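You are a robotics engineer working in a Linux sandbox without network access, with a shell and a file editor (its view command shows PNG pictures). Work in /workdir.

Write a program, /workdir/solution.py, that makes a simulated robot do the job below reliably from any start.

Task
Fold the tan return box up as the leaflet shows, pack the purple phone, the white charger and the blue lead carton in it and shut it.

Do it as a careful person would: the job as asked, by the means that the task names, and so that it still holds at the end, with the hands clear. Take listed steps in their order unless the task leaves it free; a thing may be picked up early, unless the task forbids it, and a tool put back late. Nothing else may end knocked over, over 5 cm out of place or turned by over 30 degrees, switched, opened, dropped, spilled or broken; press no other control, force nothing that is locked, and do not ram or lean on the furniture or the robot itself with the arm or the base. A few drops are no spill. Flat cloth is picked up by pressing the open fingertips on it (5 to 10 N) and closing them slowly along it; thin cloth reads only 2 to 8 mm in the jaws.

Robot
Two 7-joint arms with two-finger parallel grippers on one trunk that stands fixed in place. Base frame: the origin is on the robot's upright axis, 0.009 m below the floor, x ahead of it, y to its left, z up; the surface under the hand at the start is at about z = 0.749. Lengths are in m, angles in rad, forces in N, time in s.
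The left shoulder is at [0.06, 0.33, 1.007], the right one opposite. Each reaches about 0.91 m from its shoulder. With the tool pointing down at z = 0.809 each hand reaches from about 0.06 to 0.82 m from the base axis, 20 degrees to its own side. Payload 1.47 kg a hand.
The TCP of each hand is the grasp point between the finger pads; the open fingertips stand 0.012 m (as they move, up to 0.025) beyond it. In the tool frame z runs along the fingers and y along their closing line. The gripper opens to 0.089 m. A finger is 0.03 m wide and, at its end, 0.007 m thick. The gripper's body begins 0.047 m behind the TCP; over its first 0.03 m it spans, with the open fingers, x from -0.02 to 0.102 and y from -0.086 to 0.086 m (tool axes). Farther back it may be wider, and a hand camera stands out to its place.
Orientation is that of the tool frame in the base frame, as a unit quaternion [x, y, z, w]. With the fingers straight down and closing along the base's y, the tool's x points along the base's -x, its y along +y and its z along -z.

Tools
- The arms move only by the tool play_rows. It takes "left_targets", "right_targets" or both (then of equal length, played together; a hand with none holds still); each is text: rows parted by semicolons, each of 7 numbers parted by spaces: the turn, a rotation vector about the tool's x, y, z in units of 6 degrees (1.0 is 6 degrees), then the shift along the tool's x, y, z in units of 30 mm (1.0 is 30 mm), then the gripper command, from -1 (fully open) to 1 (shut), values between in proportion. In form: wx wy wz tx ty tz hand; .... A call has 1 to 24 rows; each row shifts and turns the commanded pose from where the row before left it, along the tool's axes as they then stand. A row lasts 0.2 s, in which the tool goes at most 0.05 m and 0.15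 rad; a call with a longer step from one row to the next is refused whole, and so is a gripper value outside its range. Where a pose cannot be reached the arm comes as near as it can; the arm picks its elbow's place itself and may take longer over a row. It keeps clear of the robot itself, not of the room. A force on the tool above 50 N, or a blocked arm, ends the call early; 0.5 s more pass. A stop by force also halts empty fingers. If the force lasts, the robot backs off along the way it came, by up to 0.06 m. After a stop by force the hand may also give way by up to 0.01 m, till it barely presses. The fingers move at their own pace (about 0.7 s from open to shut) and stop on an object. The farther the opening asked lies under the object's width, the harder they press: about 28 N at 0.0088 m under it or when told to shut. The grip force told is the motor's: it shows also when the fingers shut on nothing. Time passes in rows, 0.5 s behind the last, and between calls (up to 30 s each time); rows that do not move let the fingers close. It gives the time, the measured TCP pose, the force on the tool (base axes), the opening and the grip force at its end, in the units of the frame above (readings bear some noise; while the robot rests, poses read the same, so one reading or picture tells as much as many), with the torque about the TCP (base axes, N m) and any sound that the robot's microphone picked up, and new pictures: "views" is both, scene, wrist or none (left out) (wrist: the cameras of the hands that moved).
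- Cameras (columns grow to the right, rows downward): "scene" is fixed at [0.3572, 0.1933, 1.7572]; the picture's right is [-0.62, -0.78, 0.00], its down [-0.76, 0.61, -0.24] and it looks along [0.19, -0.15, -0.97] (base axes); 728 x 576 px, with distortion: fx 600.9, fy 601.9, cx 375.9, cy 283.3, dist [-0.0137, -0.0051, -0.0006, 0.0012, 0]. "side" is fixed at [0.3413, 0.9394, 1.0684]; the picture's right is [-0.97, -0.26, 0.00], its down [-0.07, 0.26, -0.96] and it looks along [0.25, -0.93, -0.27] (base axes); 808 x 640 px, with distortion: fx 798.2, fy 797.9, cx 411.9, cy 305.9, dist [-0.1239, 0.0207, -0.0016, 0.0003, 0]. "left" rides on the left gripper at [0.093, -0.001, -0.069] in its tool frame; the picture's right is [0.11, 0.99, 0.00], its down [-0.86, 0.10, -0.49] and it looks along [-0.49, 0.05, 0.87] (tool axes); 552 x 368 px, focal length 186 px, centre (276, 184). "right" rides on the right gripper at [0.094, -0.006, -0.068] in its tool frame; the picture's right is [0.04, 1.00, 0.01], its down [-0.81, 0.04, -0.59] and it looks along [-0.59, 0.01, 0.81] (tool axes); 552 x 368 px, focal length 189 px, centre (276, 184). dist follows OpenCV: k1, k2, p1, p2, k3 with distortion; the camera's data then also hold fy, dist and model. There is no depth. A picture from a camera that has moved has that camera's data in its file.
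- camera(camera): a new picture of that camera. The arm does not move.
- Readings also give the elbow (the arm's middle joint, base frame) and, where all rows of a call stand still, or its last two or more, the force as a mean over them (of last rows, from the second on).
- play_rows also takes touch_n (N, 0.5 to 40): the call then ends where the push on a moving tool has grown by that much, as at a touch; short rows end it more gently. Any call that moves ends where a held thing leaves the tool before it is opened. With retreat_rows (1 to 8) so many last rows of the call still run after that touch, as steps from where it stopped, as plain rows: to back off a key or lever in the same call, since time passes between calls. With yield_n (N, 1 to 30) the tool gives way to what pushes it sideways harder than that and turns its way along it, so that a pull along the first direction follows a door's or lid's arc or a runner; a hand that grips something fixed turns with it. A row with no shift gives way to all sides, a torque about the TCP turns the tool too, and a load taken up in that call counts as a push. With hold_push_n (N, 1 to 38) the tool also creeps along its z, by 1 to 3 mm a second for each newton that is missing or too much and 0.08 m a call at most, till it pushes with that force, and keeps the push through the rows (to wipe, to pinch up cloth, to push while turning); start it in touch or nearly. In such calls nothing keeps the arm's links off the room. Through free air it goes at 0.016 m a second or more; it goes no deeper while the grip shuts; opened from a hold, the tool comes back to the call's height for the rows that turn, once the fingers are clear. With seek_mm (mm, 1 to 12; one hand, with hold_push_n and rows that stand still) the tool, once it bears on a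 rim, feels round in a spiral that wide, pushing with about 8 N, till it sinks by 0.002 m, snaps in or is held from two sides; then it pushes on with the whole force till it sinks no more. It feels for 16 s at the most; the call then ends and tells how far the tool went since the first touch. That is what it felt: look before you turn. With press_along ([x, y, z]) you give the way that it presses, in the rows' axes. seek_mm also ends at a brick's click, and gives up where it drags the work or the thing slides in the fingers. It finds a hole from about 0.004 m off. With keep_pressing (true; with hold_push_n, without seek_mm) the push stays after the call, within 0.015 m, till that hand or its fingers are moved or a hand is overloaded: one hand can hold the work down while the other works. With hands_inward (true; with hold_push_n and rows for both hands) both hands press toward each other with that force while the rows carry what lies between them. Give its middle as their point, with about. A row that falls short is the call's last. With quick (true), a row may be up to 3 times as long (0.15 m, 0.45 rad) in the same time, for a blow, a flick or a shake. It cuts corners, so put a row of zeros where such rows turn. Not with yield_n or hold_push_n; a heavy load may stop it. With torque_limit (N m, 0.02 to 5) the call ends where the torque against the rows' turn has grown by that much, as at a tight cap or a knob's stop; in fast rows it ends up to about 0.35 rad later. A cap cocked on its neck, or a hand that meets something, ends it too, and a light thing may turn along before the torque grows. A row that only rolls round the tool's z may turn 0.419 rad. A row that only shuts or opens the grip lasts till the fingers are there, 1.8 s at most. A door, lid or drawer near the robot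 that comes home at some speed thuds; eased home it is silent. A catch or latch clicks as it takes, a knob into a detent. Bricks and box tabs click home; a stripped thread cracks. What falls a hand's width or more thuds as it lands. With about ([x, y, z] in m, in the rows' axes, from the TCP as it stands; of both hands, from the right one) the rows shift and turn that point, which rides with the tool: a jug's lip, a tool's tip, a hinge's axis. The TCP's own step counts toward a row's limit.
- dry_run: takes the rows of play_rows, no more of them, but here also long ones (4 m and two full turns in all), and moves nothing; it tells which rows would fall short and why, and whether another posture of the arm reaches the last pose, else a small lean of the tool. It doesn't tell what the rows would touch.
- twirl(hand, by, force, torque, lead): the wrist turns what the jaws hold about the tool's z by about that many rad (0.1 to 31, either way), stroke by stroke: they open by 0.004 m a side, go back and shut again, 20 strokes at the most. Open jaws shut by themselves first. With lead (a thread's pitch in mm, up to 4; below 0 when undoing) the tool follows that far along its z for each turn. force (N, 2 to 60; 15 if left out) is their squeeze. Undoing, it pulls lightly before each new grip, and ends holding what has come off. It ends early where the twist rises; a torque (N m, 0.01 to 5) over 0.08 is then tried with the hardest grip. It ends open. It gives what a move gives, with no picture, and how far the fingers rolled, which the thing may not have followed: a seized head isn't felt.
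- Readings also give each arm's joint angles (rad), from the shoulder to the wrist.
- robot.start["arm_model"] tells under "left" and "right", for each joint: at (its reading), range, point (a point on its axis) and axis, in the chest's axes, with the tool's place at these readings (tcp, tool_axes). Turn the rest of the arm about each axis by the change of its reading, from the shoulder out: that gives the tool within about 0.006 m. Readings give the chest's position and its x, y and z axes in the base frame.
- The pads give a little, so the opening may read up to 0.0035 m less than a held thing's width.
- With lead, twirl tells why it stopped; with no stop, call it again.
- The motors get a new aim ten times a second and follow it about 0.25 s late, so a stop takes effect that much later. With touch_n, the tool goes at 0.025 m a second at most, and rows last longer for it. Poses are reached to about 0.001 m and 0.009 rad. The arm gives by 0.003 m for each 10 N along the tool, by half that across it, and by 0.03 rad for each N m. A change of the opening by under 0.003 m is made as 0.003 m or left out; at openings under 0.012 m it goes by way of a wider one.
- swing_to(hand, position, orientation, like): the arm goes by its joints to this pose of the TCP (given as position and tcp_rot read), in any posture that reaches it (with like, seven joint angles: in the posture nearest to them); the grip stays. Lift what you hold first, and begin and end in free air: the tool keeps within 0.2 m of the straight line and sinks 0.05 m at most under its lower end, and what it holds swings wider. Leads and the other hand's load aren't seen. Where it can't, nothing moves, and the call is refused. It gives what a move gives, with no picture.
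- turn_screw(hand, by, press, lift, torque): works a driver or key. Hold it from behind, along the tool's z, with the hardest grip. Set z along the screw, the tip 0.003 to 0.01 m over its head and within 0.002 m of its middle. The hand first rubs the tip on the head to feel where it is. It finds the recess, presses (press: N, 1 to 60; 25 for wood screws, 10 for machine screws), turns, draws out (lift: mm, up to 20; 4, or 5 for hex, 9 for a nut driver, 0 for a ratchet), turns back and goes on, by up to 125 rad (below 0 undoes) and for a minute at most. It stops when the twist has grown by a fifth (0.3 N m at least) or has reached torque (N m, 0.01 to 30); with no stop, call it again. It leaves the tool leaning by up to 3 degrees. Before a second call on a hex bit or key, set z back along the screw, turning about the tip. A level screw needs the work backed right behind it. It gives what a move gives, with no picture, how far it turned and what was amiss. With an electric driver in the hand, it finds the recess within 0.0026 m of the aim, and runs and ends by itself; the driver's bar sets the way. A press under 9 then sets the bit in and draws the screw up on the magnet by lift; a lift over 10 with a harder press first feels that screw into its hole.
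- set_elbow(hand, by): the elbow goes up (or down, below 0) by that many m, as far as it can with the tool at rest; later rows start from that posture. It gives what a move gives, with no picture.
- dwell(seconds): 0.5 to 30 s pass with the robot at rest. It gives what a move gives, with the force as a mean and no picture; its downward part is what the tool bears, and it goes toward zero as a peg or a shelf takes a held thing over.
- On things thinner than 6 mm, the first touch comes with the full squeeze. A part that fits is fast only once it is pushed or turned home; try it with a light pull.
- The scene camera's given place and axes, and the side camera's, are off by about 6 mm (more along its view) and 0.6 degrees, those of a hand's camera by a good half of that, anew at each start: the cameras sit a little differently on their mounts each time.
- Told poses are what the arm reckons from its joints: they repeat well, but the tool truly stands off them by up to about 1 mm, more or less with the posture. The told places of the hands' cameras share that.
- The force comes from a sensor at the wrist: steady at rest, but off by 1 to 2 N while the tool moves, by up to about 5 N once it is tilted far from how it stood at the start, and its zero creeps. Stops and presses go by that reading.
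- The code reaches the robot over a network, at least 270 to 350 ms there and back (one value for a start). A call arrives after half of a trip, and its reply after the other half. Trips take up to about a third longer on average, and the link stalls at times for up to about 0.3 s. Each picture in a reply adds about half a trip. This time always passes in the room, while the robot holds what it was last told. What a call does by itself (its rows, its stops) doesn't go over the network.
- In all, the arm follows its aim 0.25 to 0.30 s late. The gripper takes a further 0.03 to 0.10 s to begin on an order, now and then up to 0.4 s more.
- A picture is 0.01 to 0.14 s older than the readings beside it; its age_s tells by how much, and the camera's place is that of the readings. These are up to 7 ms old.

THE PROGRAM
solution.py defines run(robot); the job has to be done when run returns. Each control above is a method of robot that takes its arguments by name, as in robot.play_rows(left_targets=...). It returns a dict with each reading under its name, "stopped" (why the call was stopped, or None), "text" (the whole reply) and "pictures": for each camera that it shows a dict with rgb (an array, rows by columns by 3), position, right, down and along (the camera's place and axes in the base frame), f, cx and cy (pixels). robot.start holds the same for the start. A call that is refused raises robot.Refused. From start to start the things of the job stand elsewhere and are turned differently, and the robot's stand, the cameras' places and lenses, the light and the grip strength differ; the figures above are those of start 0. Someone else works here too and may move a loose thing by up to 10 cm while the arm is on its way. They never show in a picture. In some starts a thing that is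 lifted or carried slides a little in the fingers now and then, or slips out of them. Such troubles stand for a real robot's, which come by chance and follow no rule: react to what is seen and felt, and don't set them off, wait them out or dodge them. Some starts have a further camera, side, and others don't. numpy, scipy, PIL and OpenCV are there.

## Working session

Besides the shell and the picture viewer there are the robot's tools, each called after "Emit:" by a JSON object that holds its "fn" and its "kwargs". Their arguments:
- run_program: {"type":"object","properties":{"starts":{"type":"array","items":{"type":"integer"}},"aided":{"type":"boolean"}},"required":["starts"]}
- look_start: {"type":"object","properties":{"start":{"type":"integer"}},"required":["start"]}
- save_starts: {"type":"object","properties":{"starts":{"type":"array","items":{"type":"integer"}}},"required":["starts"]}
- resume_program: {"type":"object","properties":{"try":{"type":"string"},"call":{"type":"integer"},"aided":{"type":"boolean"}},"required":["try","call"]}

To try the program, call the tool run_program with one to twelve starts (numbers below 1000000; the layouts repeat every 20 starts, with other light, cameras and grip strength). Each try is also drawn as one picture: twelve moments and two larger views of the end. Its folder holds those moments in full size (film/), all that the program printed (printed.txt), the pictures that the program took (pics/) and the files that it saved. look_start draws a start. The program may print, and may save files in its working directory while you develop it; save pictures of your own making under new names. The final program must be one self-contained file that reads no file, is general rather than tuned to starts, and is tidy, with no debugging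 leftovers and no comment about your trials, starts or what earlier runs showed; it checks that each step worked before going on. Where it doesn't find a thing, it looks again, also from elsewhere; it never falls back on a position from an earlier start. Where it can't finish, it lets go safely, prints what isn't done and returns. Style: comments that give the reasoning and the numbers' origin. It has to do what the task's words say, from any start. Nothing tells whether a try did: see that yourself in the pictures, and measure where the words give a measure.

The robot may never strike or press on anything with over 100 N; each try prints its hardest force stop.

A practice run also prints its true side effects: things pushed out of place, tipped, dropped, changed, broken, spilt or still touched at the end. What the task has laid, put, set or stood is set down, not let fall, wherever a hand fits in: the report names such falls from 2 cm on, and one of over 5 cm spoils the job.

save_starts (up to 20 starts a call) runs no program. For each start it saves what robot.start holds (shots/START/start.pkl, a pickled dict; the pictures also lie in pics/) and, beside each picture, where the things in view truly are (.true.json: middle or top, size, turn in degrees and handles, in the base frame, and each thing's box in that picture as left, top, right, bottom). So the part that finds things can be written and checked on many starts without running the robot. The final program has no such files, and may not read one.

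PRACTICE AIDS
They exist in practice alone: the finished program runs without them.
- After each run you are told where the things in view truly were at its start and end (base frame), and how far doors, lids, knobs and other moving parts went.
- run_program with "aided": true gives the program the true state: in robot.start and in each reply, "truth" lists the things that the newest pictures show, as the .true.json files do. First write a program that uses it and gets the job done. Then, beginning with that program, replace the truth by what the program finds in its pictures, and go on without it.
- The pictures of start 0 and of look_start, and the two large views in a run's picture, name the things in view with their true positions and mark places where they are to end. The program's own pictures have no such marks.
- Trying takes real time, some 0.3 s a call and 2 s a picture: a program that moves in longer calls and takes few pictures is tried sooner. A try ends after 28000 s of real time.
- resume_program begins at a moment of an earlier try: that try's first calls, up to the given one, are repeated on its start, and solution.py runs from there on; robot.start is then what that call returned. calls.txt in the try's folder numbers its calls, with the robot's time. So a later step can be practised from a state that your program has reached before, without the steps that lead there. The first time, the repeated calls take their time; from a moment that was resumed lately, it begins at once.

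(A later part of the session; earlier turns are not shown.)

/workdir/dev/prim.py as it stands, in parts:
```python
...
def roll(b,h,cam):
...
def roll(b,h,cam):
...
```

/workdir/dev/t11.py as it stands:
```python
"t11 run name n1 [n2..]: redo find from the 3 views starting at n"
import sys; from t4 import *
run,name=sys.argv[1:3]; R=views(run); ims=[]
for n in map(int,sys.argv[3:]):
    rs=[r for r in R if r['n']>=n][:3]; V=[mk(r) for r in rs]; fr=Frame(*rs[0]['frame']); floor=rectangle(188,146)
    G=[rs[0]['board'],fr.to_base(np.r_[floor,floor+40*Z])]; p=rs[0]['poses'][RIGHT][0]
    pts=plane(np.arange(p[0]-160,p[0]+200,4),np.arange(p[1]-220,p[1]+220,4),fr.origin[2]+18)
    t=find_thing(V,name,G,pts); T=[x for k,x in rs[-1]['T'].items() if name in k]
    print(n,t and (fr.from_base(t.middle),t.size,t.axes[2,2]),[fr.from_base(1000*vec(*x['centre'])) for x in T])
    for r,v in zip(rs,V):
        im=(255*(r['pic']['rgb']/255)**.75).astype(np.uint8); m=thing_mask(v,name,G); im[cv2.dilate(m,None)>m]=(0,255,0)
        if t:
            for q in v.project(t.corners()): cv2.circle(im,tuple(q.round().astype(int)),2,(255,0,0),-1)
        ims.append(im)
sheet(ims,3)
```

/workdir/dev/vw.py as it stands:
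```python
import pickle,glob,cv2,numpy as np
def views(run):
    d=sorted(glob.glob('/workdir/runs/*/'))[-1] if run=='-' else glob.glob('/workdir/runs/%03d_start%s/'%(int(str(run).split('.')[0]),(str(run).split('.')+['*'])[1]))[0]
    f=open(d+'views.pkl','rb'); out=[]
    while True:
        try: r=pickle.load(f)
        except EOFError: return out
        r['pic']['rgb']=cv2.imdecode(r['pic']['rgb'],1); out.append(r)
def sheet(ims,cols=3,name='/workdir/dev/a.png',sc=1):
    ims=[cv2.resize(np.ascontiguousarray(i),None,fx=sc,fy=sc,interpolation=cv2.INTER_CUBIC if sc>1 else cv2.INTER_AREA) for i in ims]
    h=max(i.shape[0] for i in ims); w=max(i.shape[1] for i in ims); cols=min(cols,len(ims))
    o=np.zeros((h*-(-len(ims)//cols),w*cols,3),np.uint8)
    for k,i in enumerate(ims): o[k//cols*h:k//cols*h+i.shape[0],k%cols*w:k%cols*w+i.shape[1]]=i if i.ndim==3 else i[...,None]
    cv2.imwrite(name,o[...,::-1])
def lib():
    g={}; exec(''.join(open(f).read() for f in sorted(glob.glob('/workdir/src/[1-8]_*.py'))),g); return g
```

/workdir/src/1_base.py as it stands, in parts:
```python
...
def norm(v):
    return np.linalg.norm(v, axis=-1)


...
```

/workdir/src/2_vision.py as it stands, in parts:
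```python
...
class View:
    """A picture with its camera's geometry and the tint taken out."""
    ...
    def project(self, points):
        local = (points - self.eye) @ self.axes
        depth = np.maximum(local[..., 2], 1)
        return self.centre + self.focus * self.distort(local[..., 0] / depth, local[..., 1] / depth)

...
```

Emit:
{"fn": "run_program", "kwargs": {"starts": [18,2,7,11,19], "aided": true}}

```text
start 18: the program ran to its end; ended at 856 s after 402 calls; force stops 0; side effects: none; picture: runs/070_start18/film.png
truly, at the start (base frame, m): tan return box middle [0.558, 0.144, 0.734], turned 57.0 degrees; purple phone middle [0.501, -0.134, 0.766], turned 160.0 degrees; tan return box inside top [0.557, 0.145, 0.736], turned 57.0 degrees; white charger middle [0.564, -0.197, 0.75], turned 18.0 degrees; blue lead carton middle [0.655, -0.21, 0.747], turned -112.0 degrees; tan return box lid middle [0.406, 0.242, 0.734], turned to 0.0 degrees (shut 90.0, open 0.0); tan return box back wall middle [0.48, 0.194, 0.734], turned to -0.0 degrees (shut 90.0, open 0.0); red job board middle [0.577, -0.179, 0.745], turned 59.0 degrees; tan return box left lid wing middle [0.348, 0.156, 0.734], turned to 0.0 degrees (shut 90.0, open 0.0); tan return box left back ear middle [0.42, 0.099, 0.734], turned to 0.0 degrees (shut 90.0, open 0.0); tan return box lid flap middle [0.335, 0.287, 0.734], turned to 0.0 degrees (shut 90.0, open 0.0); tan return box right lid wing middle [0.459, 0.33, 0.734], turned to 0.0 degrees (shut 90.0, open 0.0); tan return box right back ear middle [0.541, 0.289, 0.734], turned to 0.0 degrees (shut 90.0, open 0.0); tan return box left side middle [0.497, 0.049, 0.734], turned to 0.0 degrees (shut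 90.0, open 0.0); tan return box left front ear middle [0.577, -0.002, 0.734], turned to 0.0 degrees (shut 90.0, open 0.0); tan return box right side middle [0.619, 0.239, 0.734], turned to 0.0 degrees (shut 90.0, open 0.0)
truly, at the end (base frame, m): tan return box middle [0.486, 0.095, 0.734], turned 11.0 degrees; purple phone middle [0.491, 0.058, 0.74], turned 101.0 degrees; tan return box inside top [0.486, 0.097, 0.736], turned 11.0 degrees; white charger middle [0.526, 0.138, 0.748], turned 11.0 degrees; blue lead carton middle [0.443, 0.127, 0.744], turned -169.0 degrees; tan return box wall top middle [0.5, 0.026, 0.772], turned to 89.4 degrees (shut 90.0, open 0.0); tan return box front wall middle [0.5, 0.022, 0.754], turned to 89.2 degrees (shut 90.0, open 0.0); tan return box lid flap middle [0.498, 0.034, 0.759], turned to 86.1 degrees (shut 90.0, open 0.0); tan return box inner wall middle [0.499, 0.029, 0.754], turned to 89.6 degrees (shut 90.0, open 0.0); tan return box left front ear middle [0.43, 0.012, 0.754], turned to 89.5 degrees (shut 90.0, open 0.0); tan return box right front ear middle [0.569, 0.039, 0.754], turned to 89.5 degrees (shut 90.0, open 0.0); tan return box lid middle [0.485, 0.102, 0.773], turned to 92.8 degrees (shut 90.0, open 0.0); red job board middle [0.577, -0.179, 0.745], turned 59.0 degrees; tan return box left lid wing middle [0.398, 0.083, 0.759], turned to 94.4 degrees (shut 90.0, open 0.0); tan return box right lid wing middle [0.571, 0.117, 0.759], turned to 96.9 degrees (shut 90.0, open 0.0); tan return box left side middle [0.393, 0.077, 0.754], turned to 88.9 degrees (shut 90.0, open 0.0)
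truly, parts that move: tan return box lid turns from 90 (shut) to 0 (open) degrees: 0 at the start, 0 to 92.8 on the way, 92.8 at the end; tan return box back wall turns from 90 (shut) to 0 (open) degrees: -0 at the start, -0.1 to 90.7 on the way, 86.6 at the end; tan return box left lid wing turns from 90 (shut) to 0 (open) degrees: 0 at the start, 0 to 168.1 on the way, 94.4 at the end; tan return box left back ear turns from 90 (shut) to 0 (open) degrees: 0 at the start, -73.4 to 143.9 on the way, 89.2 at the end; tan return box lid flap turns from 90 (shut) to 0 (open) degrees: 0 at the start, -6.6 to 106.8 on the way, 86.1 at the end; tan return box right lid wing turns from 90 (shut) to 0 (open) degrees: 0 at the start, 0 to 172 on the way, 96.9 at the end; tan return box right back ear turns from 90 (shut) to 0 (open) degrees: 0 at the start, -75.5 to 147.9 on the way, 89.2 at the end; tan return box left side turns from 90 (shut) to 0 (open) degrees: 0 at the start, 0 to 159 on the way, 88.9 at the end
  at call 206
Trying to fold the lid's left wing: the left wing didn't come up.
  at call 226
Trying to fold the lid's left wing: the left wing didn't come up.
solution.py:1732: RuntimeWarning: invalid value encountered in arccos
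  print('   found',name,s.arms.frame.from_base(t.middle),'yaw %.0f tilt %.0f'%(azimuth(t.axes[:,0])-s.arms.frame.yaw,np.degrees(np.arccos(t.axes[2,2]))),t.size,*[f"err{t.middle-1000*vec(*x['centre'])} {sorted(round(1000*q) for q in x['size'])}" for x in T],file=s.robot.f,flush=True); return t,o
The box is folded, packed and shut.
time 855.5 calls 402

start 2: the program ran to its end; ended at 759 s after 356 calls; force stops 0; side effects: none; picture: runs/070_start2/film.png
truly, at the start (base frame, m): tan return box middle [0.55, -0.043, 0.736], turned -33.0 degrees; purple phone middle [0.373, -0.238, 0.772], turned -38.0 degrees; tan return box inside top [0.551, -0.042, 0.737], turned -33.0 degrees; white charger middle [0.419, -0.286, 0.752], turned -161.0 degrees; blue lead carton middle [0.504, -0.332, 0.75], turned -46.0 degrees; tan return box left side middle [0.455, 0.018, 0.736], turned to 0.0 degrees (shut 90.0, open 0.0); tan return box back wall middle [0.601, 0.035, 0.736], turned to -0.0 degrees (shut 90.0, open 0.0); tan return box left back ear middle [0.506, 0.096, 0.736], turned to 0.0 degrees (shut 90.0, open 0.0); tan return box front wall middle [0.499, -0.122, 0.736], turned to -0.0 degrees (shut 90.0, open 0.0); tan return box left front ear middle [0.404, -0.061, 0.736], turned to 0.0 degrees (shut 90.0, open 0.0); red job board middle [0.446, -0.293, 0.749], turned 53.0 degrees; tan return box wall top middle [0.487, -0.14, 0.736], turned to 0.0 degrees (shut 90.0, open 0.0); tan return box lid middle [0.649, 0.109, 0.736], turned to 0.0 degrees (shut 90.0, open 0.0); tan return box left lid wing middle [0.564, 0.167, 0.736], turned to 0.0 degrees (shut 90.0, open 0.0); tan return box right side middle [0.645, -0.105, 0.736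], turned to 0.0 degrees (shut 90.0, open 0.0); tan return box right back ear middle [0.695, -0.027, 0.736], turned to 0.0 degrees (shut 90.0, open 0.0)
truly, at the end (base frame, m): tan return box middle [0.456, 0.024, 0.736], turned -11.0 degrees; purple phone middle [0.451, -0.007, 0.742], turned 79.0 degrees; tan return box inside top [0.457, 0.025, 0.737], turned -11.0 degrees; white charger middle [0.509, 0.048, 0.748], turned 169.0 degrees; blue lead carton middle [0.428, 0.069, 0.747], turned -11.0 degrees; tan return box wall top middle [0.443, -0.046, 0.774], turned to 90.2 degrees (shut 90.0, open 0.0); tan return box front wall middle [0.442, -0.049, 0.755], turned to 89.2 degrees (shut 90.0, open 0.0); tan return box lid flap middle [0.444, -0.038, 0.76], turned to 85.9 degrees (shut 90.0, open 0.0); tan return box inner wall middle [0.444, -0.042, 0.755], turned to 88.7 degrees (shut 90.0, open 0.0); tan return box right front ear middle [0.512, -0.06, 0.755], turned to 89.5 degrees (shut 90.0, open 0.0); tan return box left front ear middle [0.373, -0.032, 0.755], turned to 89.5 degrees (shut 90.0, open 0.0); tan return box lid middle [0.458, 0.031, 0.774], turned to 93.2 degrees (shut 90.0, open 0.0); tan return box right lid wing middle [0.544, 0.011, 0.76], turned to 97.0 degrees (shut 90.0, open 0.0); tan return box left lid wing middle [0.37, 0.045, 0.76], turned to 93.4 degrees (shut 90.0, open 0.0); tan return box right side middle [0.549, 0.005, 0.755], turned to 88.9 degrees (shut 90.0, open 0.0); tan return box left side middle [0.364, 0.042, 0.755], turned to 89.0 degrees (shut 90.0, open 0.0)
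truly, parts that move: tan return box left side turns from 90 (shut) to 0 (open) degrees: 0 at the start, 0 to 159.1 on the way, 89 at the end; tan return box back wall turns from 90 (shut) to 0 (open) degrees: -0 at the start, -0.1 to 90.7 on the way, 86.6 at the end; tan return box left back ear turns from 90 (shut) to 0 (open) degrees: 0 at the start, -73.8 to 147.1 on the way, 89.2 at the end; tan return box front wall turns from 90 (shut) to 0 (open) degrees: -0 at the start, -0 to 90.9 on the way, 89.2 at the end; tan return box left front ear turns from 90 (shut) to 0 (open) degrees: 0 at the start, -73.9 to 144.8 on the way, 89.5 at the end; tan return box wall top turns from 90 (shut) to 0 (open) degrees: 0 at the start, -0.1 to 98.3 on the way, 90.2 at the end; tan return box lid turns from 90 (shut) to 0 (open) degrees: 0 at the start, -0.1 to 93.2 on the way, 93.2 at the end; tan return box left lid wing turns from 90 (shut) to 0 (open) degrees: 0 at the start, 0 to 166.6 on the way, 93.4 at the end
solution.py:1732: RuntimeWarning: invalid value encountered in arccos
  print('   found',name,s.arms.frame.from_base(t.middle),'yaw %.0f tilt %.0f'%(azimuth(t.axes[:,0])-s.arms.frame.yaw,np.degrees(np.arccos(t.axes[2,2]))),t.size,*[f"err{t.middle-1000*vec(*x['centre'])} {sorted(round(1000*q) for q in x['size'])}" for x in T],file=s.robot.f,flush=True); return t,o
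The box is folded, packed and shut.
time 757.7 calls 356

start 7: the program ran to its end; ended at 692 s after 321 calls; force stops 0; side effects: return box left dust is still touched; pc charger is still touched; pc phone does not stay where it was left; return box does not stay where it was left; picture: runs/070_start7/film.png
truly, at the start (base frame, m): tan return box middle [0.518, -0.188, 0.743], turned -29.0 degrees; purple phone middle [0.437, -0.523, 0.778], turned 128.0 degrees; tan return box inside top [0.519, -0.186, 0.744], turned -29.0 degrees; white charger middle [0.489, -0.562, 0.759], turned 23.0 degrees; blue lead carton middle [0.589, -0.597, 0.757], turned 48.0 degrees; tan return box left back ear middle [0.465, -0.052, 0.743], turned to 0.0 degrees (shut 90.0, open 0.0); tan return box left lid wing middle [0.517, 0.023, 0.743], turned to 0.0 degrees (shut 90.0, open 0.0); tan return box left side middle [0.419, -0.133, 0.743], turned to 0.0 degrees (shut 90.0, open 0.0); tan return box back wall middle [0.564, -0.107, 0.743], turned to -0.0 degrees (shut 90.0, open 0.0); tan return box lid middle [0.607, -0.03, 0.743], turned to 0.0 degrees (shut 90.0, open 0.0); tan return box lid flap middle [0.647, 0.043, 0.743], turned to 0.0 degrees (shut 90.0, open 0.0); tan return box left front ear middle [0.373, -0.215, 0.743], turned to 0.0 degrees (shut 90.0, open 0.0); tan return box front wall middle [0.472, -0.269, 0.743], turned to -0.0 degrees (shut 90.0, open 0.0); tan return box right back ear middle [0.662, -0.162, 0.743], turned to 0.0 degrees (shut 90.0, open 0.0); tan return box right lid wing middle [0.698, -0.078, 0.743], turned to 0.0 degrees (shut 90.0, open 0.0); tan return box inner wall middle [0.451, -0.308, 0.743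], turned to 0.0 degrees (shut 90.0, open 0.0)
truly, at the end (base frame, m): tan return box middle [0.313, 0.193, 0.675], turned 19.0 degrees; purple phone middle [0.282, 0.219, 0.65], turned 97.0 degrees; tan return box inside top [0.312, 0.195, 0.675], turned 19.0 degrees; white charger middle [0.487, 0.173, 0.791], turned 16.0 degrees; blue lead carton middle [0.588, -0.596, 0.757], turned 47.0 degrees; tan return box right front ear middle [0.376, 0.167, 0.751], turned to 89.5 degrees (shut 90.0, open 0.0); tan return box right side middle [0.39, 0.232, 0.718], turned to 88.9 degrees (shut 90.0, open 0.0); tan return box right lid wing middle [0.342, 0.31, 0.756], turned to 98.3 degrees (shut 90.0, open 0.0); tan return box front wall middle [0.312, 0.142, 0.732], turned to 89.2 degrees (shut 90.0, open 0.0); tan return box wall top middle [0.304, 0.153, 0.744], turned to 89.5 degrees (shut 90.0, open 0.0); tan return box inner wall middle [0.311, 0.148, 0.728], turned to 89.5 degrees (shut 90.0, open 0.0); tan return box lid flap middle [0.233, 0.308, 0.794], turned to 51.1 degrees (shut 90.0, open 0.0); tan return box right back ear middle [0.363, 0.284, 0.671], turned to 89.8 degrees (shut 90.0, open 0.0); tan return box lid middle [0.262, 0.294, 0.722], turned to 10.5 degrees (shut 90.0, open 0.0); tan return box left front ear middle [0.248, 0.122, 0.709], turned to 89.5 degrees (shut 90.0, open 0.0); tan return box back wall middle [0.297, 0.263, 0.648], turned to 90.5 degrees (shut 90.0, open 0.0)
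truly, parts that move: tan return box left back ear turns from 90 (shut) to 0 (open) degrees: 0 at the start, -73.9 to 150.5 on the way, 85.8 at the end; tan return box left lid wing turns from 90 (shut) to 0 (open) degrees: 0 at the start, 0 to 168.8 on the way, 95.9 at the end; tan return box left side turns from 90 (shut) to 0 (open) degrees: 0 at the start, 0 to 159.2 on the way, 89.1 at the end; tan return box back wall turns from 90 (shut) to 0 (open) degrees: -0 at the start, -0.1 to 90.5 on the way, 90.5 at the end; tan return box lid turns from 90 (shut) to 0 (open) degrees: 0 at the start, 0 to 10.7 on the way, 10.5 at the end; tan return box lid flap turns from 90 (shut) to 0 (open) degrees: 0 at the start, -7 to 107.3 on the way, 51.1 at the end; tan return box left front ear turns from 90 (shut) to 0 (open) degrees: 0 at the start, -74 to 146.2 on the way, 89.5 at the end; tan return box front wall turns from 90 (shut) to 0 (open) degrees: -0 at the start, -0 to 90.8 on the way, 89.2 at the end
solution.py:1732: RuntimeWarning: invalid value encountered in arccos
  print('   found',name,s.arms.frame.from_base(t.middle),'yaw %.0f tilt %.0f'%(azimuth(t.axes[:,0])-s.arms.frame.yaw,np.degrees(np.arccos(t.axes[2,2]))),t.size,*[f"err{t.middle-1000*vec(*x['centre'])} {sorted(round(1000*q) for q in x['size'])}" for x in T],file=s.robot.f,flush=True); return t,o
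  at call 283
Trying to pack the charger: the fingers missed the charger.
  at call 304
Trying to pack the charger: the box isn't seen where it was.
  at call 318
Trying to pack the charger: the box isn't seen where it was.
Not done: pack the charger; pack the carton; shut the box.
time 691.5 calls 321

start 11: the program ran to its end; ended at 821 s after 363 calls; force stops 0; side effects: none; picture: runs/070_start11/film.png
truly, at the start (base frame, m): tan return box middle [0.473, 0.206, 0.745], turned 13.0 degrees; purple phone middle [0.616, -0.159, 0.779], turned 81.0 degrees; tan return box inside top [0.472, 0.207, 0.746], turned 13.0 degrees; white charger middle [0.684, -0.137, 0.761], turned 49.0 degrees; blue lead carton middle [0.765, -0.123, 0.759], turned 51.0 degrees; tan return box left side middle [0.362, 0.181, 0.745], turned to 0.0 degrees (shut 90.0, open 0.0); tan return box left back ear middle [0.342, 0.272, 0.745], turned to 0.0 degrees (shut 90.0, open 0.0); tan return box back wall middle [0.452, 0.297, 0.745], turned to -0.0 degrees (shut 90.0, open 0.0); tan return box inner wall middle [0.502, 0.071, 0.745], turned to 0.0 degrees (shut 90.0, open 0.0); tan return box left lid wing middle [0.331, 0.363, 0.745], turned to 0.0 degrees (shut 90.0, open 0.0); tan return box left front ear middle [0.383, 0.089, 0.745], turned to 0.0 degrees (shut 90.0, open 0.0); tan return box lid middle [0.433, 0.383, 0.745], turned to 0.0 degrees (shut 90.0, open 0.0); tan return box front wall middle [0.493, 0.115, 0.745], turned to -0.0 degrees (shut 90.0, open 0.0); tan return box wall top middle [0.498, 0.093, 0.745], turned to 0.0 degrees (shut 90.0, open 0.0); tan return box right side middle [0.583, 0.23, 0.745], turned to 0.0 degrees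 (shut 90.0, open 0.0); tan return box right back ear middle [0.563, 0.321, 0.745], turned to 0.0 degrees (shut 90.0, open 0.0)
truly, at the end (base frame, m): tan return box middle [0.465, 0.02, 0.745], turned 15.0 degrees; purple phone middle [0.472, -0.013, 0.751], turned 104.0 degrees; tan return box inside top [0.464, 0.022, 0.746], turned 15.0 degrees; white charger middle [0.684, -0.137, 0.761], turned 49.0 degrees; blue lead carton middle [0.765, -0.123, 0.759], turned 51.0 degrees; tan return box lid flap middle [0.414, 0.216, 0.879], turned to 52.8 degrees (shut 90.0, open 0.0); tan return box lid middle [0.426, 0.169, 0.817], turned to 0.4 degrees (shut 90.0, open 0.0); tan return box left lid wing middle [0.343, 0.139, 0.83], turned to 95.4 degrees (shut 90.0, open 0.0); tan return box right lid wing middle [0.513, 0.183, 0.829], turned to 98.1 degrees (shut 90.0, open 0.0); tan return box wall top middle [0.482, -0.048, 0.783], turned to 93.2 degrees (shut 90.0, open 0.0); tan return box front wall middle [0.483, -0.052, 0.764], turned to 89.2 degrees (shut 90.0, open 0.0); tan return box inner wall middle [0.481, -0.045, 0.764], turned to 85.7 degrees (shut 90.0, open 0.0); tan return box left front ear middle [0.414, -0.066, 0.764], turned to 89.5 degrees (shut 90.0, open 0.0); tan return box right front ear middle [0.551, -0.031, 0.764], turned to 89.5 degrees (shut 90.0, open 0.0); tan return box back wall middle [0.442, 0.106, 0.758], turned to 42.2 degrees (shut 90.0, open 0.0); tan return box left side middle [0.373, -0.003, 0.764], turned to 89.4 degrees (shut 90.0, open 0.0)
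truly, parts that move: tan return box left side turns from 90 (shut) to 0 (open) degrees: 0 at the start, 0 to 159.4 on the way, 89.4 at the end; tan return box left back ear turns from 90 (shut) to 0 (open) degrees: 0 at the start, -74.9 to 147.9 on the way, 84.9 at the end; tan return box back wall turns from 90 (shut) to 0 (open) degrees: -0 at the start, -0.1 to 89.8 on the way, 42.2 at the end; tan return box inner wall turns from 90 (shut) to 0 (open) degrees: 0 at the start, 0 to 108.9 on the way, 85.7 at the end; tan return box left lid wing turns from 90 (shut) to 0 (open) degrees: 0 at the start, 0 to 167.8 on the way, 95.4 at the end; tan return box left front ear turns from 90 (shut) to 0 (open) degrees: 0 at the start, -74.9 to 149.3 on the way, 89.5 at the end; tan return box lid turns from 90 (shut) to 0 (open) degrees: 0 at the start, 0 to 7.8 on the way, 0.4 at the end; tan return box front wall turns from 90 (shut) to 0 (open) degrees: -0 at the start, -0 to 90.7 on the way, 89.2 at the end
  at call 300
Trying to pack the charger: the charger wasn't found.
  at call 330
Trying to pack the charger: the charger wasn't found.
  at call 360
Trying to pack the charger: the charger wasn't found.
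Not done: pack the charger; pack the carton; shut the box.
time 820.5 calls 363

start 19: the program ran to its end; ended at 450 s after 202 calls; force stops 0; side effects: none; picture: runs/070_start19/film.png
truly, at the start (base frame, m): tan return box middle [0.678, 0.039, 0.746], turned 40.0 degrees; purple phone middle [0.598, -0.26, 0.779], turned -166.0 degrees; tan return box inside top [0.677, 0.04, 0.748], turned 40.0 degrees; white charger middle [0.659, -0.258, 0.762], turned 0.0 degrees; blue lead carton middle [0.737, -0.24, 0.76], turned -175.0 degrees; red job board middle [0.68, -0.244, 0.757], turned 107.0 degrees; tan return box left lid wing middle [0.48, 0.112, 0.746], turned to 0.0 degrees (shut 90.0, open 0.0); tan return box lid flap middle [0.507, 0.241, 0.746], turned to 0.0 degrees (shut 90.0, open 0.0); tan return box left back ear middle [0.532, 0.036, 0.746], turned to 0.0 degrees (shut 90.0, open 0.0); tan return box lid middle [0.561, 0.177, 0.746], turned to -0.0 degrees (shut 90.0, open 0.0); tan return box left front ear middle [0.653, -0.106, 0.746], turned to 0.0 degrees (shut 90.0, open 0.0); tan return box left side middle [0.592, -0.034, 0.746], turned to 0.0 degrees (shut 90.0, open 0.0); tan return box back wall middle [0.618, 0.11, 0.746], turned to -0.0 degrees (shut 90.0, open 0.0); tan return box right lid wing middle [0.639, 0.246, 0.746], turned to 0.0 degrees (shut 90.0, open 0.0)
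truly, at the end (base frame, m): tan return box middle [0.611, 0.15, 0.746], turned 0.0 degrees; purple phone middle [0.598, -0.26, 0.779], turned -166.0 degrees; tan return box inside top [0.611, 0.152, 0.748], turned 0.0 degrees; white charger middle [0.659, -0.258, 0.762], turned 0.0 degrees; blue lead carton middle [0.737, -0.24, 0.76], turned -175.0 degrees; tan return box wall top middle [0.611, 0.051, 0.778], turned to 43.9 degrees (shut 90.0, open 0.0); tan return box inner wall middle [0.611, 0.069, 0.788], turned to 67.6 degrees (shut 90.0, open 0.0); tan return box lid flap middle [0.612, 0.415, 0.747], turned to 0.0 degrees (shut 90.0, open 0.0); tan return box front wall middle [0.611, 0.063, 0.761], turned to 48.8 degrees (shut 90.0, open 0.0); tan return box left front ear middle [0.54, 0.078, 0.766], turned to 87.3 degrees (shut 90.0, open 0.0); tan return box lid middle [0.612, 0.331, 0.747], turned to -0.3 degrees (shut 90.0, open 0.0); tan return box right front ear middle [0.682, 0.078, 0.766], turned to 86.5 degrees (shut 90.0, open 0.0); tan return box left lid wing middle [0.508, 0.334, 0.747], turned to 0.0 degrees (shut 90.0, open 0.0); tan return box right lid wing middle [0.716, 0.333, 0.747], turned to 0.0 degrees (shut 90.0, open 0.0); tan return box left side middle [0.517, 0.15, 0.765], turned to 88.0 degrees (shut 90.0, open 0.0); tan return box back wall middle [0.612, 0.243, 0.746], turned to 0.5 degrees (shut 90.0, open 0.0)
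truly, parts that move: tan return box left lid wing turns from 90 (shut) to 0 (open) degrees: 0 at the start, 0 to 0 on the way, 0 at the end; tan return box lid flap turns from 90 (shut) to 0 (open) degrees: 0 at the start, 0 to 0 on the way, 0 at the end; tan return box left back ear turns from 90 (shut) to 0 (open) degrees: 0 at the start, -73.9 to 149.5 on the way, 84.7 at the end; tan return box lid turns from 90 (shut) to 0 (open) degrees: -0 at the start, -0.4 to -0 on the way, -0.3 at the end; tan return box left front ear turns from 90 (shut) to 0 (open) degrees: 0 at the start, -74 to 152.2 on the way, 87.3 at the end; tan return box left side turns from 90 (shut) to 0 (open) degrees: 0 at the start, 0 to 159.2 on the way, 88 at the end; tan return box back wall turns from 90 (shut) to 0 (open) degrees: -0 at the start, -0 to 15.4 on the way, 0.5 at the end; tan return box right lid wing turns from 90 (shut) to 0 (open) degrees: 0 at the start, 0 to 0 on the way, 0 at the end
  at call 159
Trying to fold and lock the front: the front wall stands at only 48 degrees.
  at call 181
Trying to fold and lock the front: the front wall stands at only 52 degrees.
  at call 199
Trying to fold and lock the front: the front wall doesn't close up.
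Not done: fold and lock the front; bring the box nearer; fold the lid's right wing; fold the lid's left wing; fold the lid's flap; raise the back wall; pack the phone; pack the charger; pack the carton; shut the box.
time 450.3 calls 202
```

```bash
cd /workdir; sed -i 's/np.arccos(t.axes\[2,2\])/np.arccos(min(1,t.axes[2,2]))/' src/9_dev.py; ./s 70; ./t 70.7 'pack the charger' | cut -c1-170 | grep -v ' hover '
```

```text
070_start11 820s err1.6 pinch 8 13 11 11 | RS88 LS88 RBE88,LBE84 RFE84,LFE85 RS88,LS89 clickclick FW89,WT93,IW86 RW98 LW96 F57 BW43,LID1,F54 
   !!299 the charger wasn't found
   
   !!329 the charger wasn't found
   
   !!359 the charger wasn't found
  
070_start18 856s err1.8 pinch 10 9 15 0 0 0 20 | RS88 LS88 RBE83,LBE82 RFE84,LFE86 RS89,LS88 clickclick FW89,WT89,IW90 RW98 
   !!206 the left wing didn't come up
   
   !!226 the left wing didn't come up
   LW95 F58 BW42,LID1,F52 BW86,LID93,F86,RW98,LW95
070_start19 450s err1.2 pinch 8 13 | RS88 LS88 RBE86,LBE85 RFE86,LFE87 RS83,LS88 
   !!157 the front wall stands at only 48 degrees
   
   !!179 the front wall stands at only 52 degrees
   
   !!199 the front wall doesn't close up
   FW49,WT44,IW68
070_start2 758s err1.8 pinch 10 13 16 | RS87 LS88 RBE85,LBE83 RFE84,LFE82 RS88,LS88 clickclick FW90,WT90,IW89 RW98 LW94 F58 BW42,LID1,F51 BW86,LID92,F87,RW98,LW94
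070_start7 692s err111.6 pinch 7 12 18 10 | RS88 LS88 RBE85,LBE86 RFE85,LFE83 RS88,LS89 clickclick FW90,WT89,IW90 RW98 LW96 F58 BW42,LID1,F51 
   !!283 the fingers missed the charger
   
   !!302 the box isn't seen where it was
   
   !!316 the box isn't seen where it was
  
===== pack the charger
[270] pack L:-0.1,330.4,200.0 F-0.1,0.4,-0.7 g88.8/0 |  | box 1.6,-1.6 0
   found charger [ 132.  -546.6   17.5] yaw 34 tilt nan [46.1 38.3 23.1] err[-0.8 -0.2 -1. ] [22, 39, 47]
   grasp [ 132.  -546.6   14.1] cam 34 [ 0. -0.] w 38.3 gap 58.3 [0.  0.  8.1] 0.0s
[277] pick R:132.4,-546.4,101.7 F0.8,-0.1,-0.1 g88.8/0 |  | box 1.6,-1.6 0
[279] pick R:131.4,-546.4,77.1 F0.7,-0.4,-0.2 g58.0/0 |  | box 1.6,-1.6 0
[280] pick R:132.4,-547.0,21.0 F0.2,-0.3,0.9 g58.0/0 |  | box 1.6,-1.6 0 stopped in row 12 (right hand): the force on the tool changed by as much as was asked; the comman
[281] pick R:132.1,-546.3,16.9 F0.6,-0.2,0.0 g26.8/0 |  | box 1.6,-1.6 0
[282] pick R:132.1,-546.4,16.9 F0.6,-0.2,-0.1 g24.1/0 |  | box 1.6,-1.6 0
[283] pick R:132.1,-546.4,16.8 F0.6,-0.3,-0.2 g20.8/0 |  | box 1.6,-1.6 0
!!!!! TROUBLE the fingers missed the charger
[284] withdraw L:-0.1,330.2,200.1 F-0.2,-0.2,-0.6 g88.8/0 R:132.1,-546.4,17.2 F0.6,-0.4,0.0 g30.8/0 |  | box 1.6,-1.6 0
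[285] withdraw L:-0.1,330.1,200.1 F-0.2,0.4,-0.7 g88.8/0 R:113.7,-546.2,129.4 F0.3,-0.1,-0.5 g30.8/0 |  | box 1.6,-1.6 0
[286] withdraw L:-20.1,269.8,170.0 F0.1,0.2,-0.3 g30.0/0 R:-20.6,-190.0,170.1 F0.7,0.0,-0.1 g30.8/0 |  | box 1.6,-1.6 0
   look err [-0.1 -0.8] 0.16 BW=42(41.4) LID=0(0.3)
[289] pack L:0.2,330.5,199.8 F-0.1,0.4,-0.6 g88.4/0 |  | box 0.5,0.5 -0
   found charger [ 107.9 -488.1   18.6] yaw 31 tilt 9 [47.1 39.1 23.6] err[-0.8 -0.4  0.1] [22, 39, 47]
   grasp [ 107.6 -487.7   15.5] cam 31 [7.3 5.9] w 39.1 gap 59.1 [0.  0.  8.6] 0.0s
[296] pick R:115.7,-498.0,100.3 F0.4,-0.1,-0.3 g88.4/0 |  | box 0.5,0.5 -0
[298] pick R:114.1,-494.9,77.6 F0.4,-0.0,-0.3 g59.5/0 |  | box 0.5,0.5 -0
[299] pick R:107.8,-488.2,22.1 F0.6,-0.4,0.7 g59.5/0 |  | box 0.5,0.5 -0 stopped in row 12 (right hand): the force on the tool changed by as much as was asked; the comman
[300] pick R:108.9,-487.6,22.8 F-2.1,-0.1,8.2 g39.6/28 |  | box 0.5,0.5 -0
[301] pick R:112.6,-493.2,64.4 F0.3,-0.1,-0.9 g39.6/28 |  | box 0.5,0.5 -0
[302] lower R:45.4,33.5,54.7 F0.9,-0.3,-1.0 g39.6/28 |  | box -39.9,104.5 27
   look err [ -11.8 -111.6] -27.07 BW=42(41.4) LID=0(0.3)
!!!!! TROUBLE the box isn't seen where it was
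[305] withdraw L:0.3,330.2,199.7 F0.1,-0.1,-0.5 g88.4/0 |  | box -39.9,104.5 27
[306] withdraw L:0.3,330.2,199.7 F0.1,0.1,-0.5 g88.4/0 |  | box -39.9,104.5 27
[307] withdraw L:-20.6,269.7,170.2 F0.1,-0.3,-0.8 g30.4/0 |  | box -39.9,104.5 27
   look err [ -11.8 -111.6] -27.07 BW=42(41.4) LID=0(0.3)
   look err [-0.4 22.4] 0.26 BW=62(41.4) LID=0(0.3)
[315] pack L:-0.0,329.4,200.4 F0.1,0.2,-0.7 g88.8/0 |  | box 0.5,-22.9 -0
[316] lower R:45.9,31.7,54.7 F0.4,-0.7,-1.2 g39.6/28 | BW=90 LID=11 RBE=90 | box -117.0,96.6 5
   look err [ 108.9 -105.7] -4.58 BW=62(90.5) LID=0(10.7)
!!!!! TROUBLE the box isn't seen where it was
[319] withdraw L:1.2,328.1,200.9 F-0.2,-0.0,-0.6 g88.8/0 |  | box -117.0,96.6 5
[320] withdraw L:1.2,328.1,200.8 F-0.1,-0.2,-0.6 g88.8/0 |  | box -117.0,96.6 5
[321] withdraw L:-20.2,269.9,170.7 F-0.2,-0.1,-0.9 g29.6/0 |  | box -116.0,96.4 4
```

```bash
cd /workdir/dev && python3 - <<'E'
from vw import *
R=views('70.7'); ims=[]
for r in R:
    if r['n'] in (272,274,276,278,293,297):
        im=(255*(r['pic']['rgb']/255)**.75).astype(np.uint8)[70:290,160:400]; ims.append(im)
sheet(ims,3,sc=1.8)
E
```

```text
(no output)
```

View /workdir/dev/a.png

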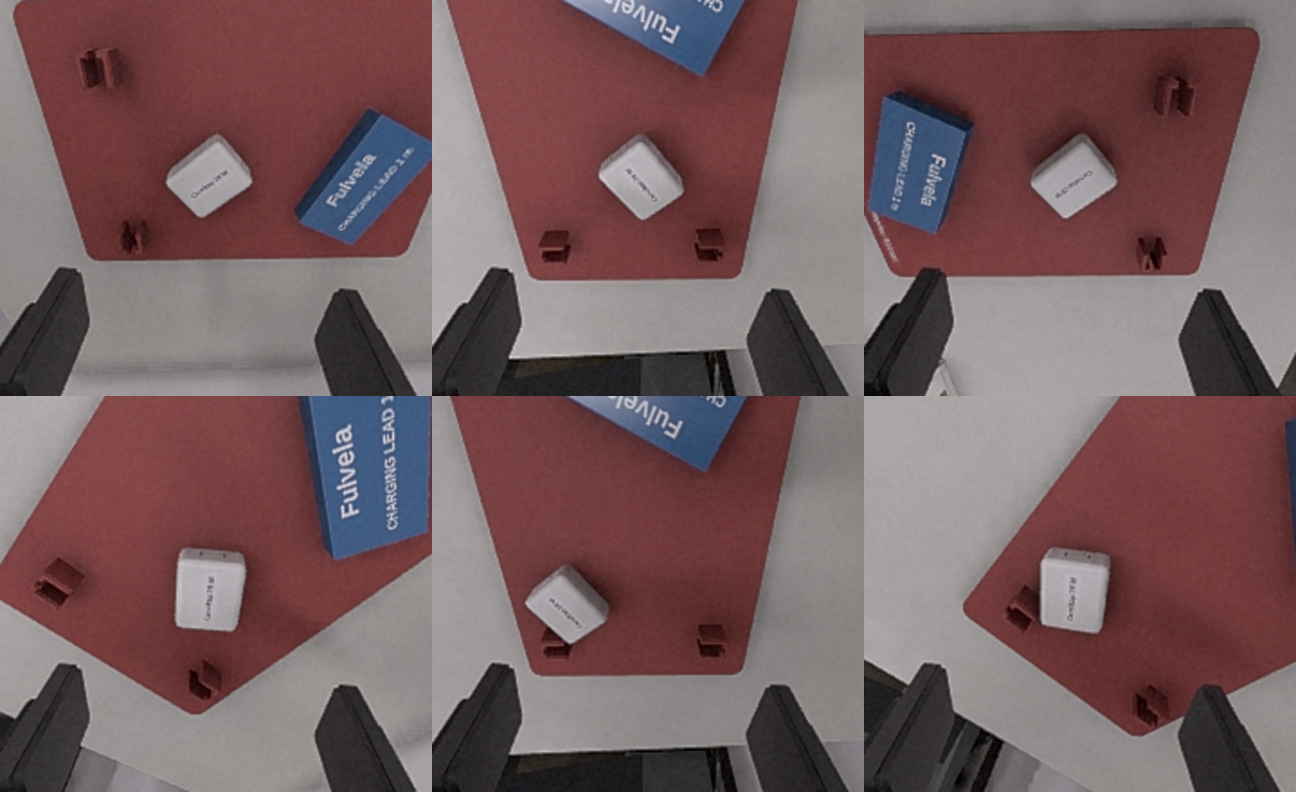

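```bash
cd /workdir && ./t 70.18 197 206 | cut -c1-150; ./t 70.18 234 246 | grep pinch | cut -c1-150; echo; ./t 70.19 118 158 | cut -c1-150; cd dev; python3 t11.py 70.11 charger 276
```

```text
[199] pinch L:-82.7,213.1,1.1 F0.7,2.2,10.9 g82.1/4 |  | box 1.3,-0.8 0
[200] pinch L:-81.6,212.5,1.2 F-1.9,3.2,20.5 g74.1/13 |  | box 1.3,-0.8 0
[201] pinch L:-75.6,213.4,10.4 F-0.5,1.4,2.5 g57.4/0 | LW=4 | box 0.4,-0.6 0 stopped in row 6 (left hand): the held thing left the tool; the commanded
[202] pinch L:-84.1,212.4,9.2 F-0.1,0.3,-0.3 g80.6/0 R:0.3,150.4,5.3 F-4.2,-4.2,32.5 g0.0/19 |  | box 0.4,-0.6 0
[203] bend L:-102.7,212.9,3.6 F0.1,-0.0,0.1 g44.5/0 |  | box 0.4,-0.6 0
[204] bend L:-59.4,211.5,21.9 F-0.1,-0.1,-0.6 g44.5/0 |  | box 1.5,0.2 -1
[205] wait l:-59.4,211.5,22.0 F-0.3,0.3,-0.3 g44.5/0 r:2.4,150.6,5.3 F-0.8,-2.1,30.8 g0.0/20 |  | box 1.5,0.2 -1
[206] bend L:-82.8,212.4,66.9 F0.3,0.1,-0.3 g44.5/0 |  | box 1.5,0.2 -1
!!!!! TROUBLE the left wing didn't come up
[239] pinch L:-82.5,213.1,1.0 F-2.5,0.6,15.7 g83.2/8 |  | box 0.8,-0.9 1
[240] pinch L:-80.9,213.1,1.2 F-6.8,3.4,33.0 g75.6/22 |  | box 0.8,-0.9 1
[241] pinch L:-83.8,213.0,9.5 F0.1,0.6,-0.4 g80.6/0 | LW=20 | box 0.8,-0.9 1

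[118] hover R:-0.2,-65.3,99.1 F-0.5,-0.5,0.1 g0.0/23 |  | box 1.2,-0.1 0
   look err [-0.8  0.4] -0.02 RFE=85(86.5) LFE=87(87.3)
===== right the sides
[121] overbend R:-99.8,-45.5,33.5 F-2.7,0.8,-0.2 g0.0/23 | LS=92 | box 1.1,-0.0 0
[122] wait l:1.2,44.4,3.8 F-1.4,0.3,34.5 g0.0/23 r:-99.6,-45.7,33.6 F-2.7,0.7,-0.2 g0.0/23 |  | box 1.0,-1.0 0
[123] overbend R:-111.3,-45.9,72.2 F-0.4,-0.4,-0.2 g0.0/22 | LS=88 | box 1.0,-1.0 0
[124] overbend R:99.9,-44.9,37.2 F5.5,0.2,2.2 g0.0/22 | RS=92 | box -1.0,-1.0 -1
[125] wait l:-0.2,44.0,3.7 F-3.7,0.3,35.5 g0.0/23 r:99.9,-44.9,37.2 F5.7,0.3,2.2 g0.0/23 |  | box -1.0,-1.0 -1
[126] overbend R:109.0,-45.0,74.3 F-0.5,0.5,0.4 g0.0/23 | RS=83 | box -1.0,-1.0 -1
[127] hover R:-0.8,-60.5,99.2 F-0.5,-0.8,0.1 g0.0/23 |  | box -1.0,-1.0 -1
   look err [-1.   0.3] -0.08 RS=83(82.6) LS=90(88.0)
===== fold and lock the front
[130] hover R:0.2,-134.8,99.4 F-0.5,-0.5,0.3 g43.6/0 |  | box 1.1,-0.3 0
   look err [-1.   0.3] 0.03 FW=0(0.0) WT=0(-0.0) IW=0(0.0)
[133] raise_front R:0.9,-115.2,34.0 F-2.7,-13.9,9.7 g46.4/8 | IW=29 WT=26 | box 1.0,-0.3 0
[134] raise_front R:-0.6,-138.8,15.8 F-0.4,-0.5,0.3 g44.3/0 | IW=12 WT=10 | box 1.0,-0.3 0
[135] raise_front R:-1.2,-77.7,65.6 F-1.6,-3.1,0.3 g44.6/2 | FW=51 IW=22 WT=20 | box 1.0,-0.3 0
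[136] raise_front R:-2.1,-21.8,55.6 F1.6,-1.4,5.5 g44.6/1 | FW=91 IW=30 LFE=91 RFE=94 WT=40 | box 1.0,-0.3 0
[137] wait l:1.3,45.2,3.7 F-3.1,0.4,35.1 g0.0/22 r:-2.1,-21.7,55.3 F1.6,-1.1,5.0 g44.6/1 |  | box 1.0,-0.3 0
[138] raise_front R:0.2,-95.6,88.3 F-0.5,-0.6,0.0 g44.3/0 | FW=50 IW=15 LFE=87 RFE=86 WT=20 | box 1.0,-0.3 0
   look err [-0.4  0.8] -0.25 FW=48(49.8) WT=31(19.8) IW=0(14.8)
[141] roll_front R:-0.8,-41.4,44.7 F-0.5,-2.9,4.0 g0.0/22 | FW=91 IW=28 LFE=102 RFE=98 WT=59 | box 0.5,-1.2 0
[142] roll_front R:-0.9,-50.4,11.5 F0.1,5.3,3.7 g0.0/22 | FW=88 IW=86 LFE=89 RFE=89 RS=88 WT=80 | box 0.5,-1.2 0
[143] wait l:0.8,44.2,3.7 F-2.8,0.3,35.1 g0.0/22 r:-0.9,-50.4,11.5 F-0.1,5.1,3.9 g0.0/23 |  | box 0.5,-1.2 0
[144] roll_front R:-1.1,-109.9,78.4 F-0.3,-0.7,0.5 g0.0/22 | FW=52 IW=47 LFE=87 RFE=86 WT=44 | box 0.5,-1.2 0
   look err [-0.9  0.7] -0.11 FW=53(51.9) WT=57(43.8) IW=56(47.4)
[147] lock_front R:-0.2,-51.3,51.4 F-0.5,-3.0,-0.1 g60.8/2 | FW=90 LFE=90 RFE=90 | box 0.9,-0.9 0
[148] lock_front R:-1.8,-58.2,31.5 F-0.8,-4.7,2.8 g35.3/2 | IW=58 WT=55 | box 0.9,-0.9 0
[149] lock_front R:-2.0,-59.4,2.3 F-3.0,-3.2,1.1 g35.6/2 | FW=88 IW=70 WT=63 | box 0.9,-0.9 0
[150] lock_front R:-2.0,-60.0,2.4 F-3.8,-3.3,1.6 g33.1/17 | IW=83 WT=53 | box 0.9,-0.9 0
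[151] lock_front R:-2.1,-63.4,2.6 F-6.7,-3.9,2.1 g25.2/20 | IW=105 WT=44 | box 0.9,-0.9 0
[152] lock_front R:-1.4,-68.9,2.8 F-4.5,-3.9,0.5 g14.4/8 | WT=66 | box 0.9,-0.9 0
[153] lock_front R:-1.5,-71.5,2.9 F-3.0,-2.0,0.4 g9.4/18 | FW=90 IW=110 WT=70 | box 0.9,0.1 0
[154] lock_front R:-0.6,-70.1,4.4 F-0.5,2.0,0.8 g24.8/1 | FW=88 IW=97 WT=68 | box 0.9,0.1 0
[155] lock_front R:-0.8,-70.1,56.7 F-0.8,-0.5,0.4 g24.5/0 | FW=52 IW=60 LFE=87 RFE=86 WT=44 | box 0.9,0.1 0
[156] lock_front R:-0.7,-66.4,40.1 F-2.6,-0.5,24.0 g0.0/22 | FW=50 IW=76 LS=90 RS=90 WT=50 | box 0.9,0.1 0
[157] lock_front R:-0.7,-68.0,98.3 F-1.0,-0.6,0.4 g0.0/20 | IW=59 LS=88 RS=88 WT=44 | box 0.9,0.1 0
   look err [-0.3 -1. ] 0.06 FW=48(49.3) WT=57(43.9) IW=45(59.4)
!!!!! TROUBLE the front wall stands at only 48 degrees
276 None [array([ 174.5, -206.5,   17.9])]
```

View /workdir/dev/a.png

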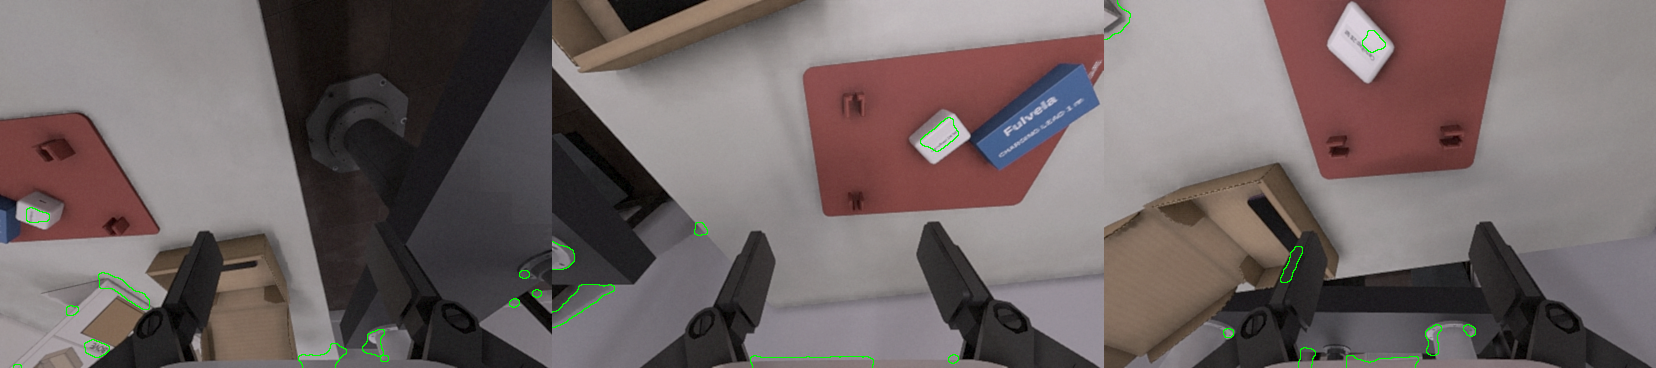

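```bash
cd /workdir/dev && python3 - <<'E'
from t4 import *
ims=[]
for run in ('70.11','70.7','70.19','70.18','70.2','68.15'):
    R=views(run); b=R[-1]['board']; print(run,b.mean(0),norm(b-np.roll(b,1,0))[:2])
    if run=='70.11':
      for r in R[2:5]:
        im=(255*(r['pic']['rgb']/255)**.75).astype(np.uint8); v=View(r['pic'],r['cast']); cv2.polylines(im,[v.project(b).round().astype(np.int32)],True,(0,255,0)); ims.append(cv2.resize(im,(552,368)))
sheet(ims,3,sc=.8)
E
```

```text
70.11 [ 585.2 -160.7  749.1] [180.  60.]
70.7 [ 522.3 -556.3  746.5] [199.6 273.2]
70.19 [ 674.7 -239.7  753. ] [238.5 179.7]
70.18 [ 573.4 -170.8  738.4] [163.3 232.6]
70.2 [ 447.5 -292.9  739.7] [205.6 280.4]
68.15 [ 621.9 -403.5  748. ] [168.5 239.5]
```

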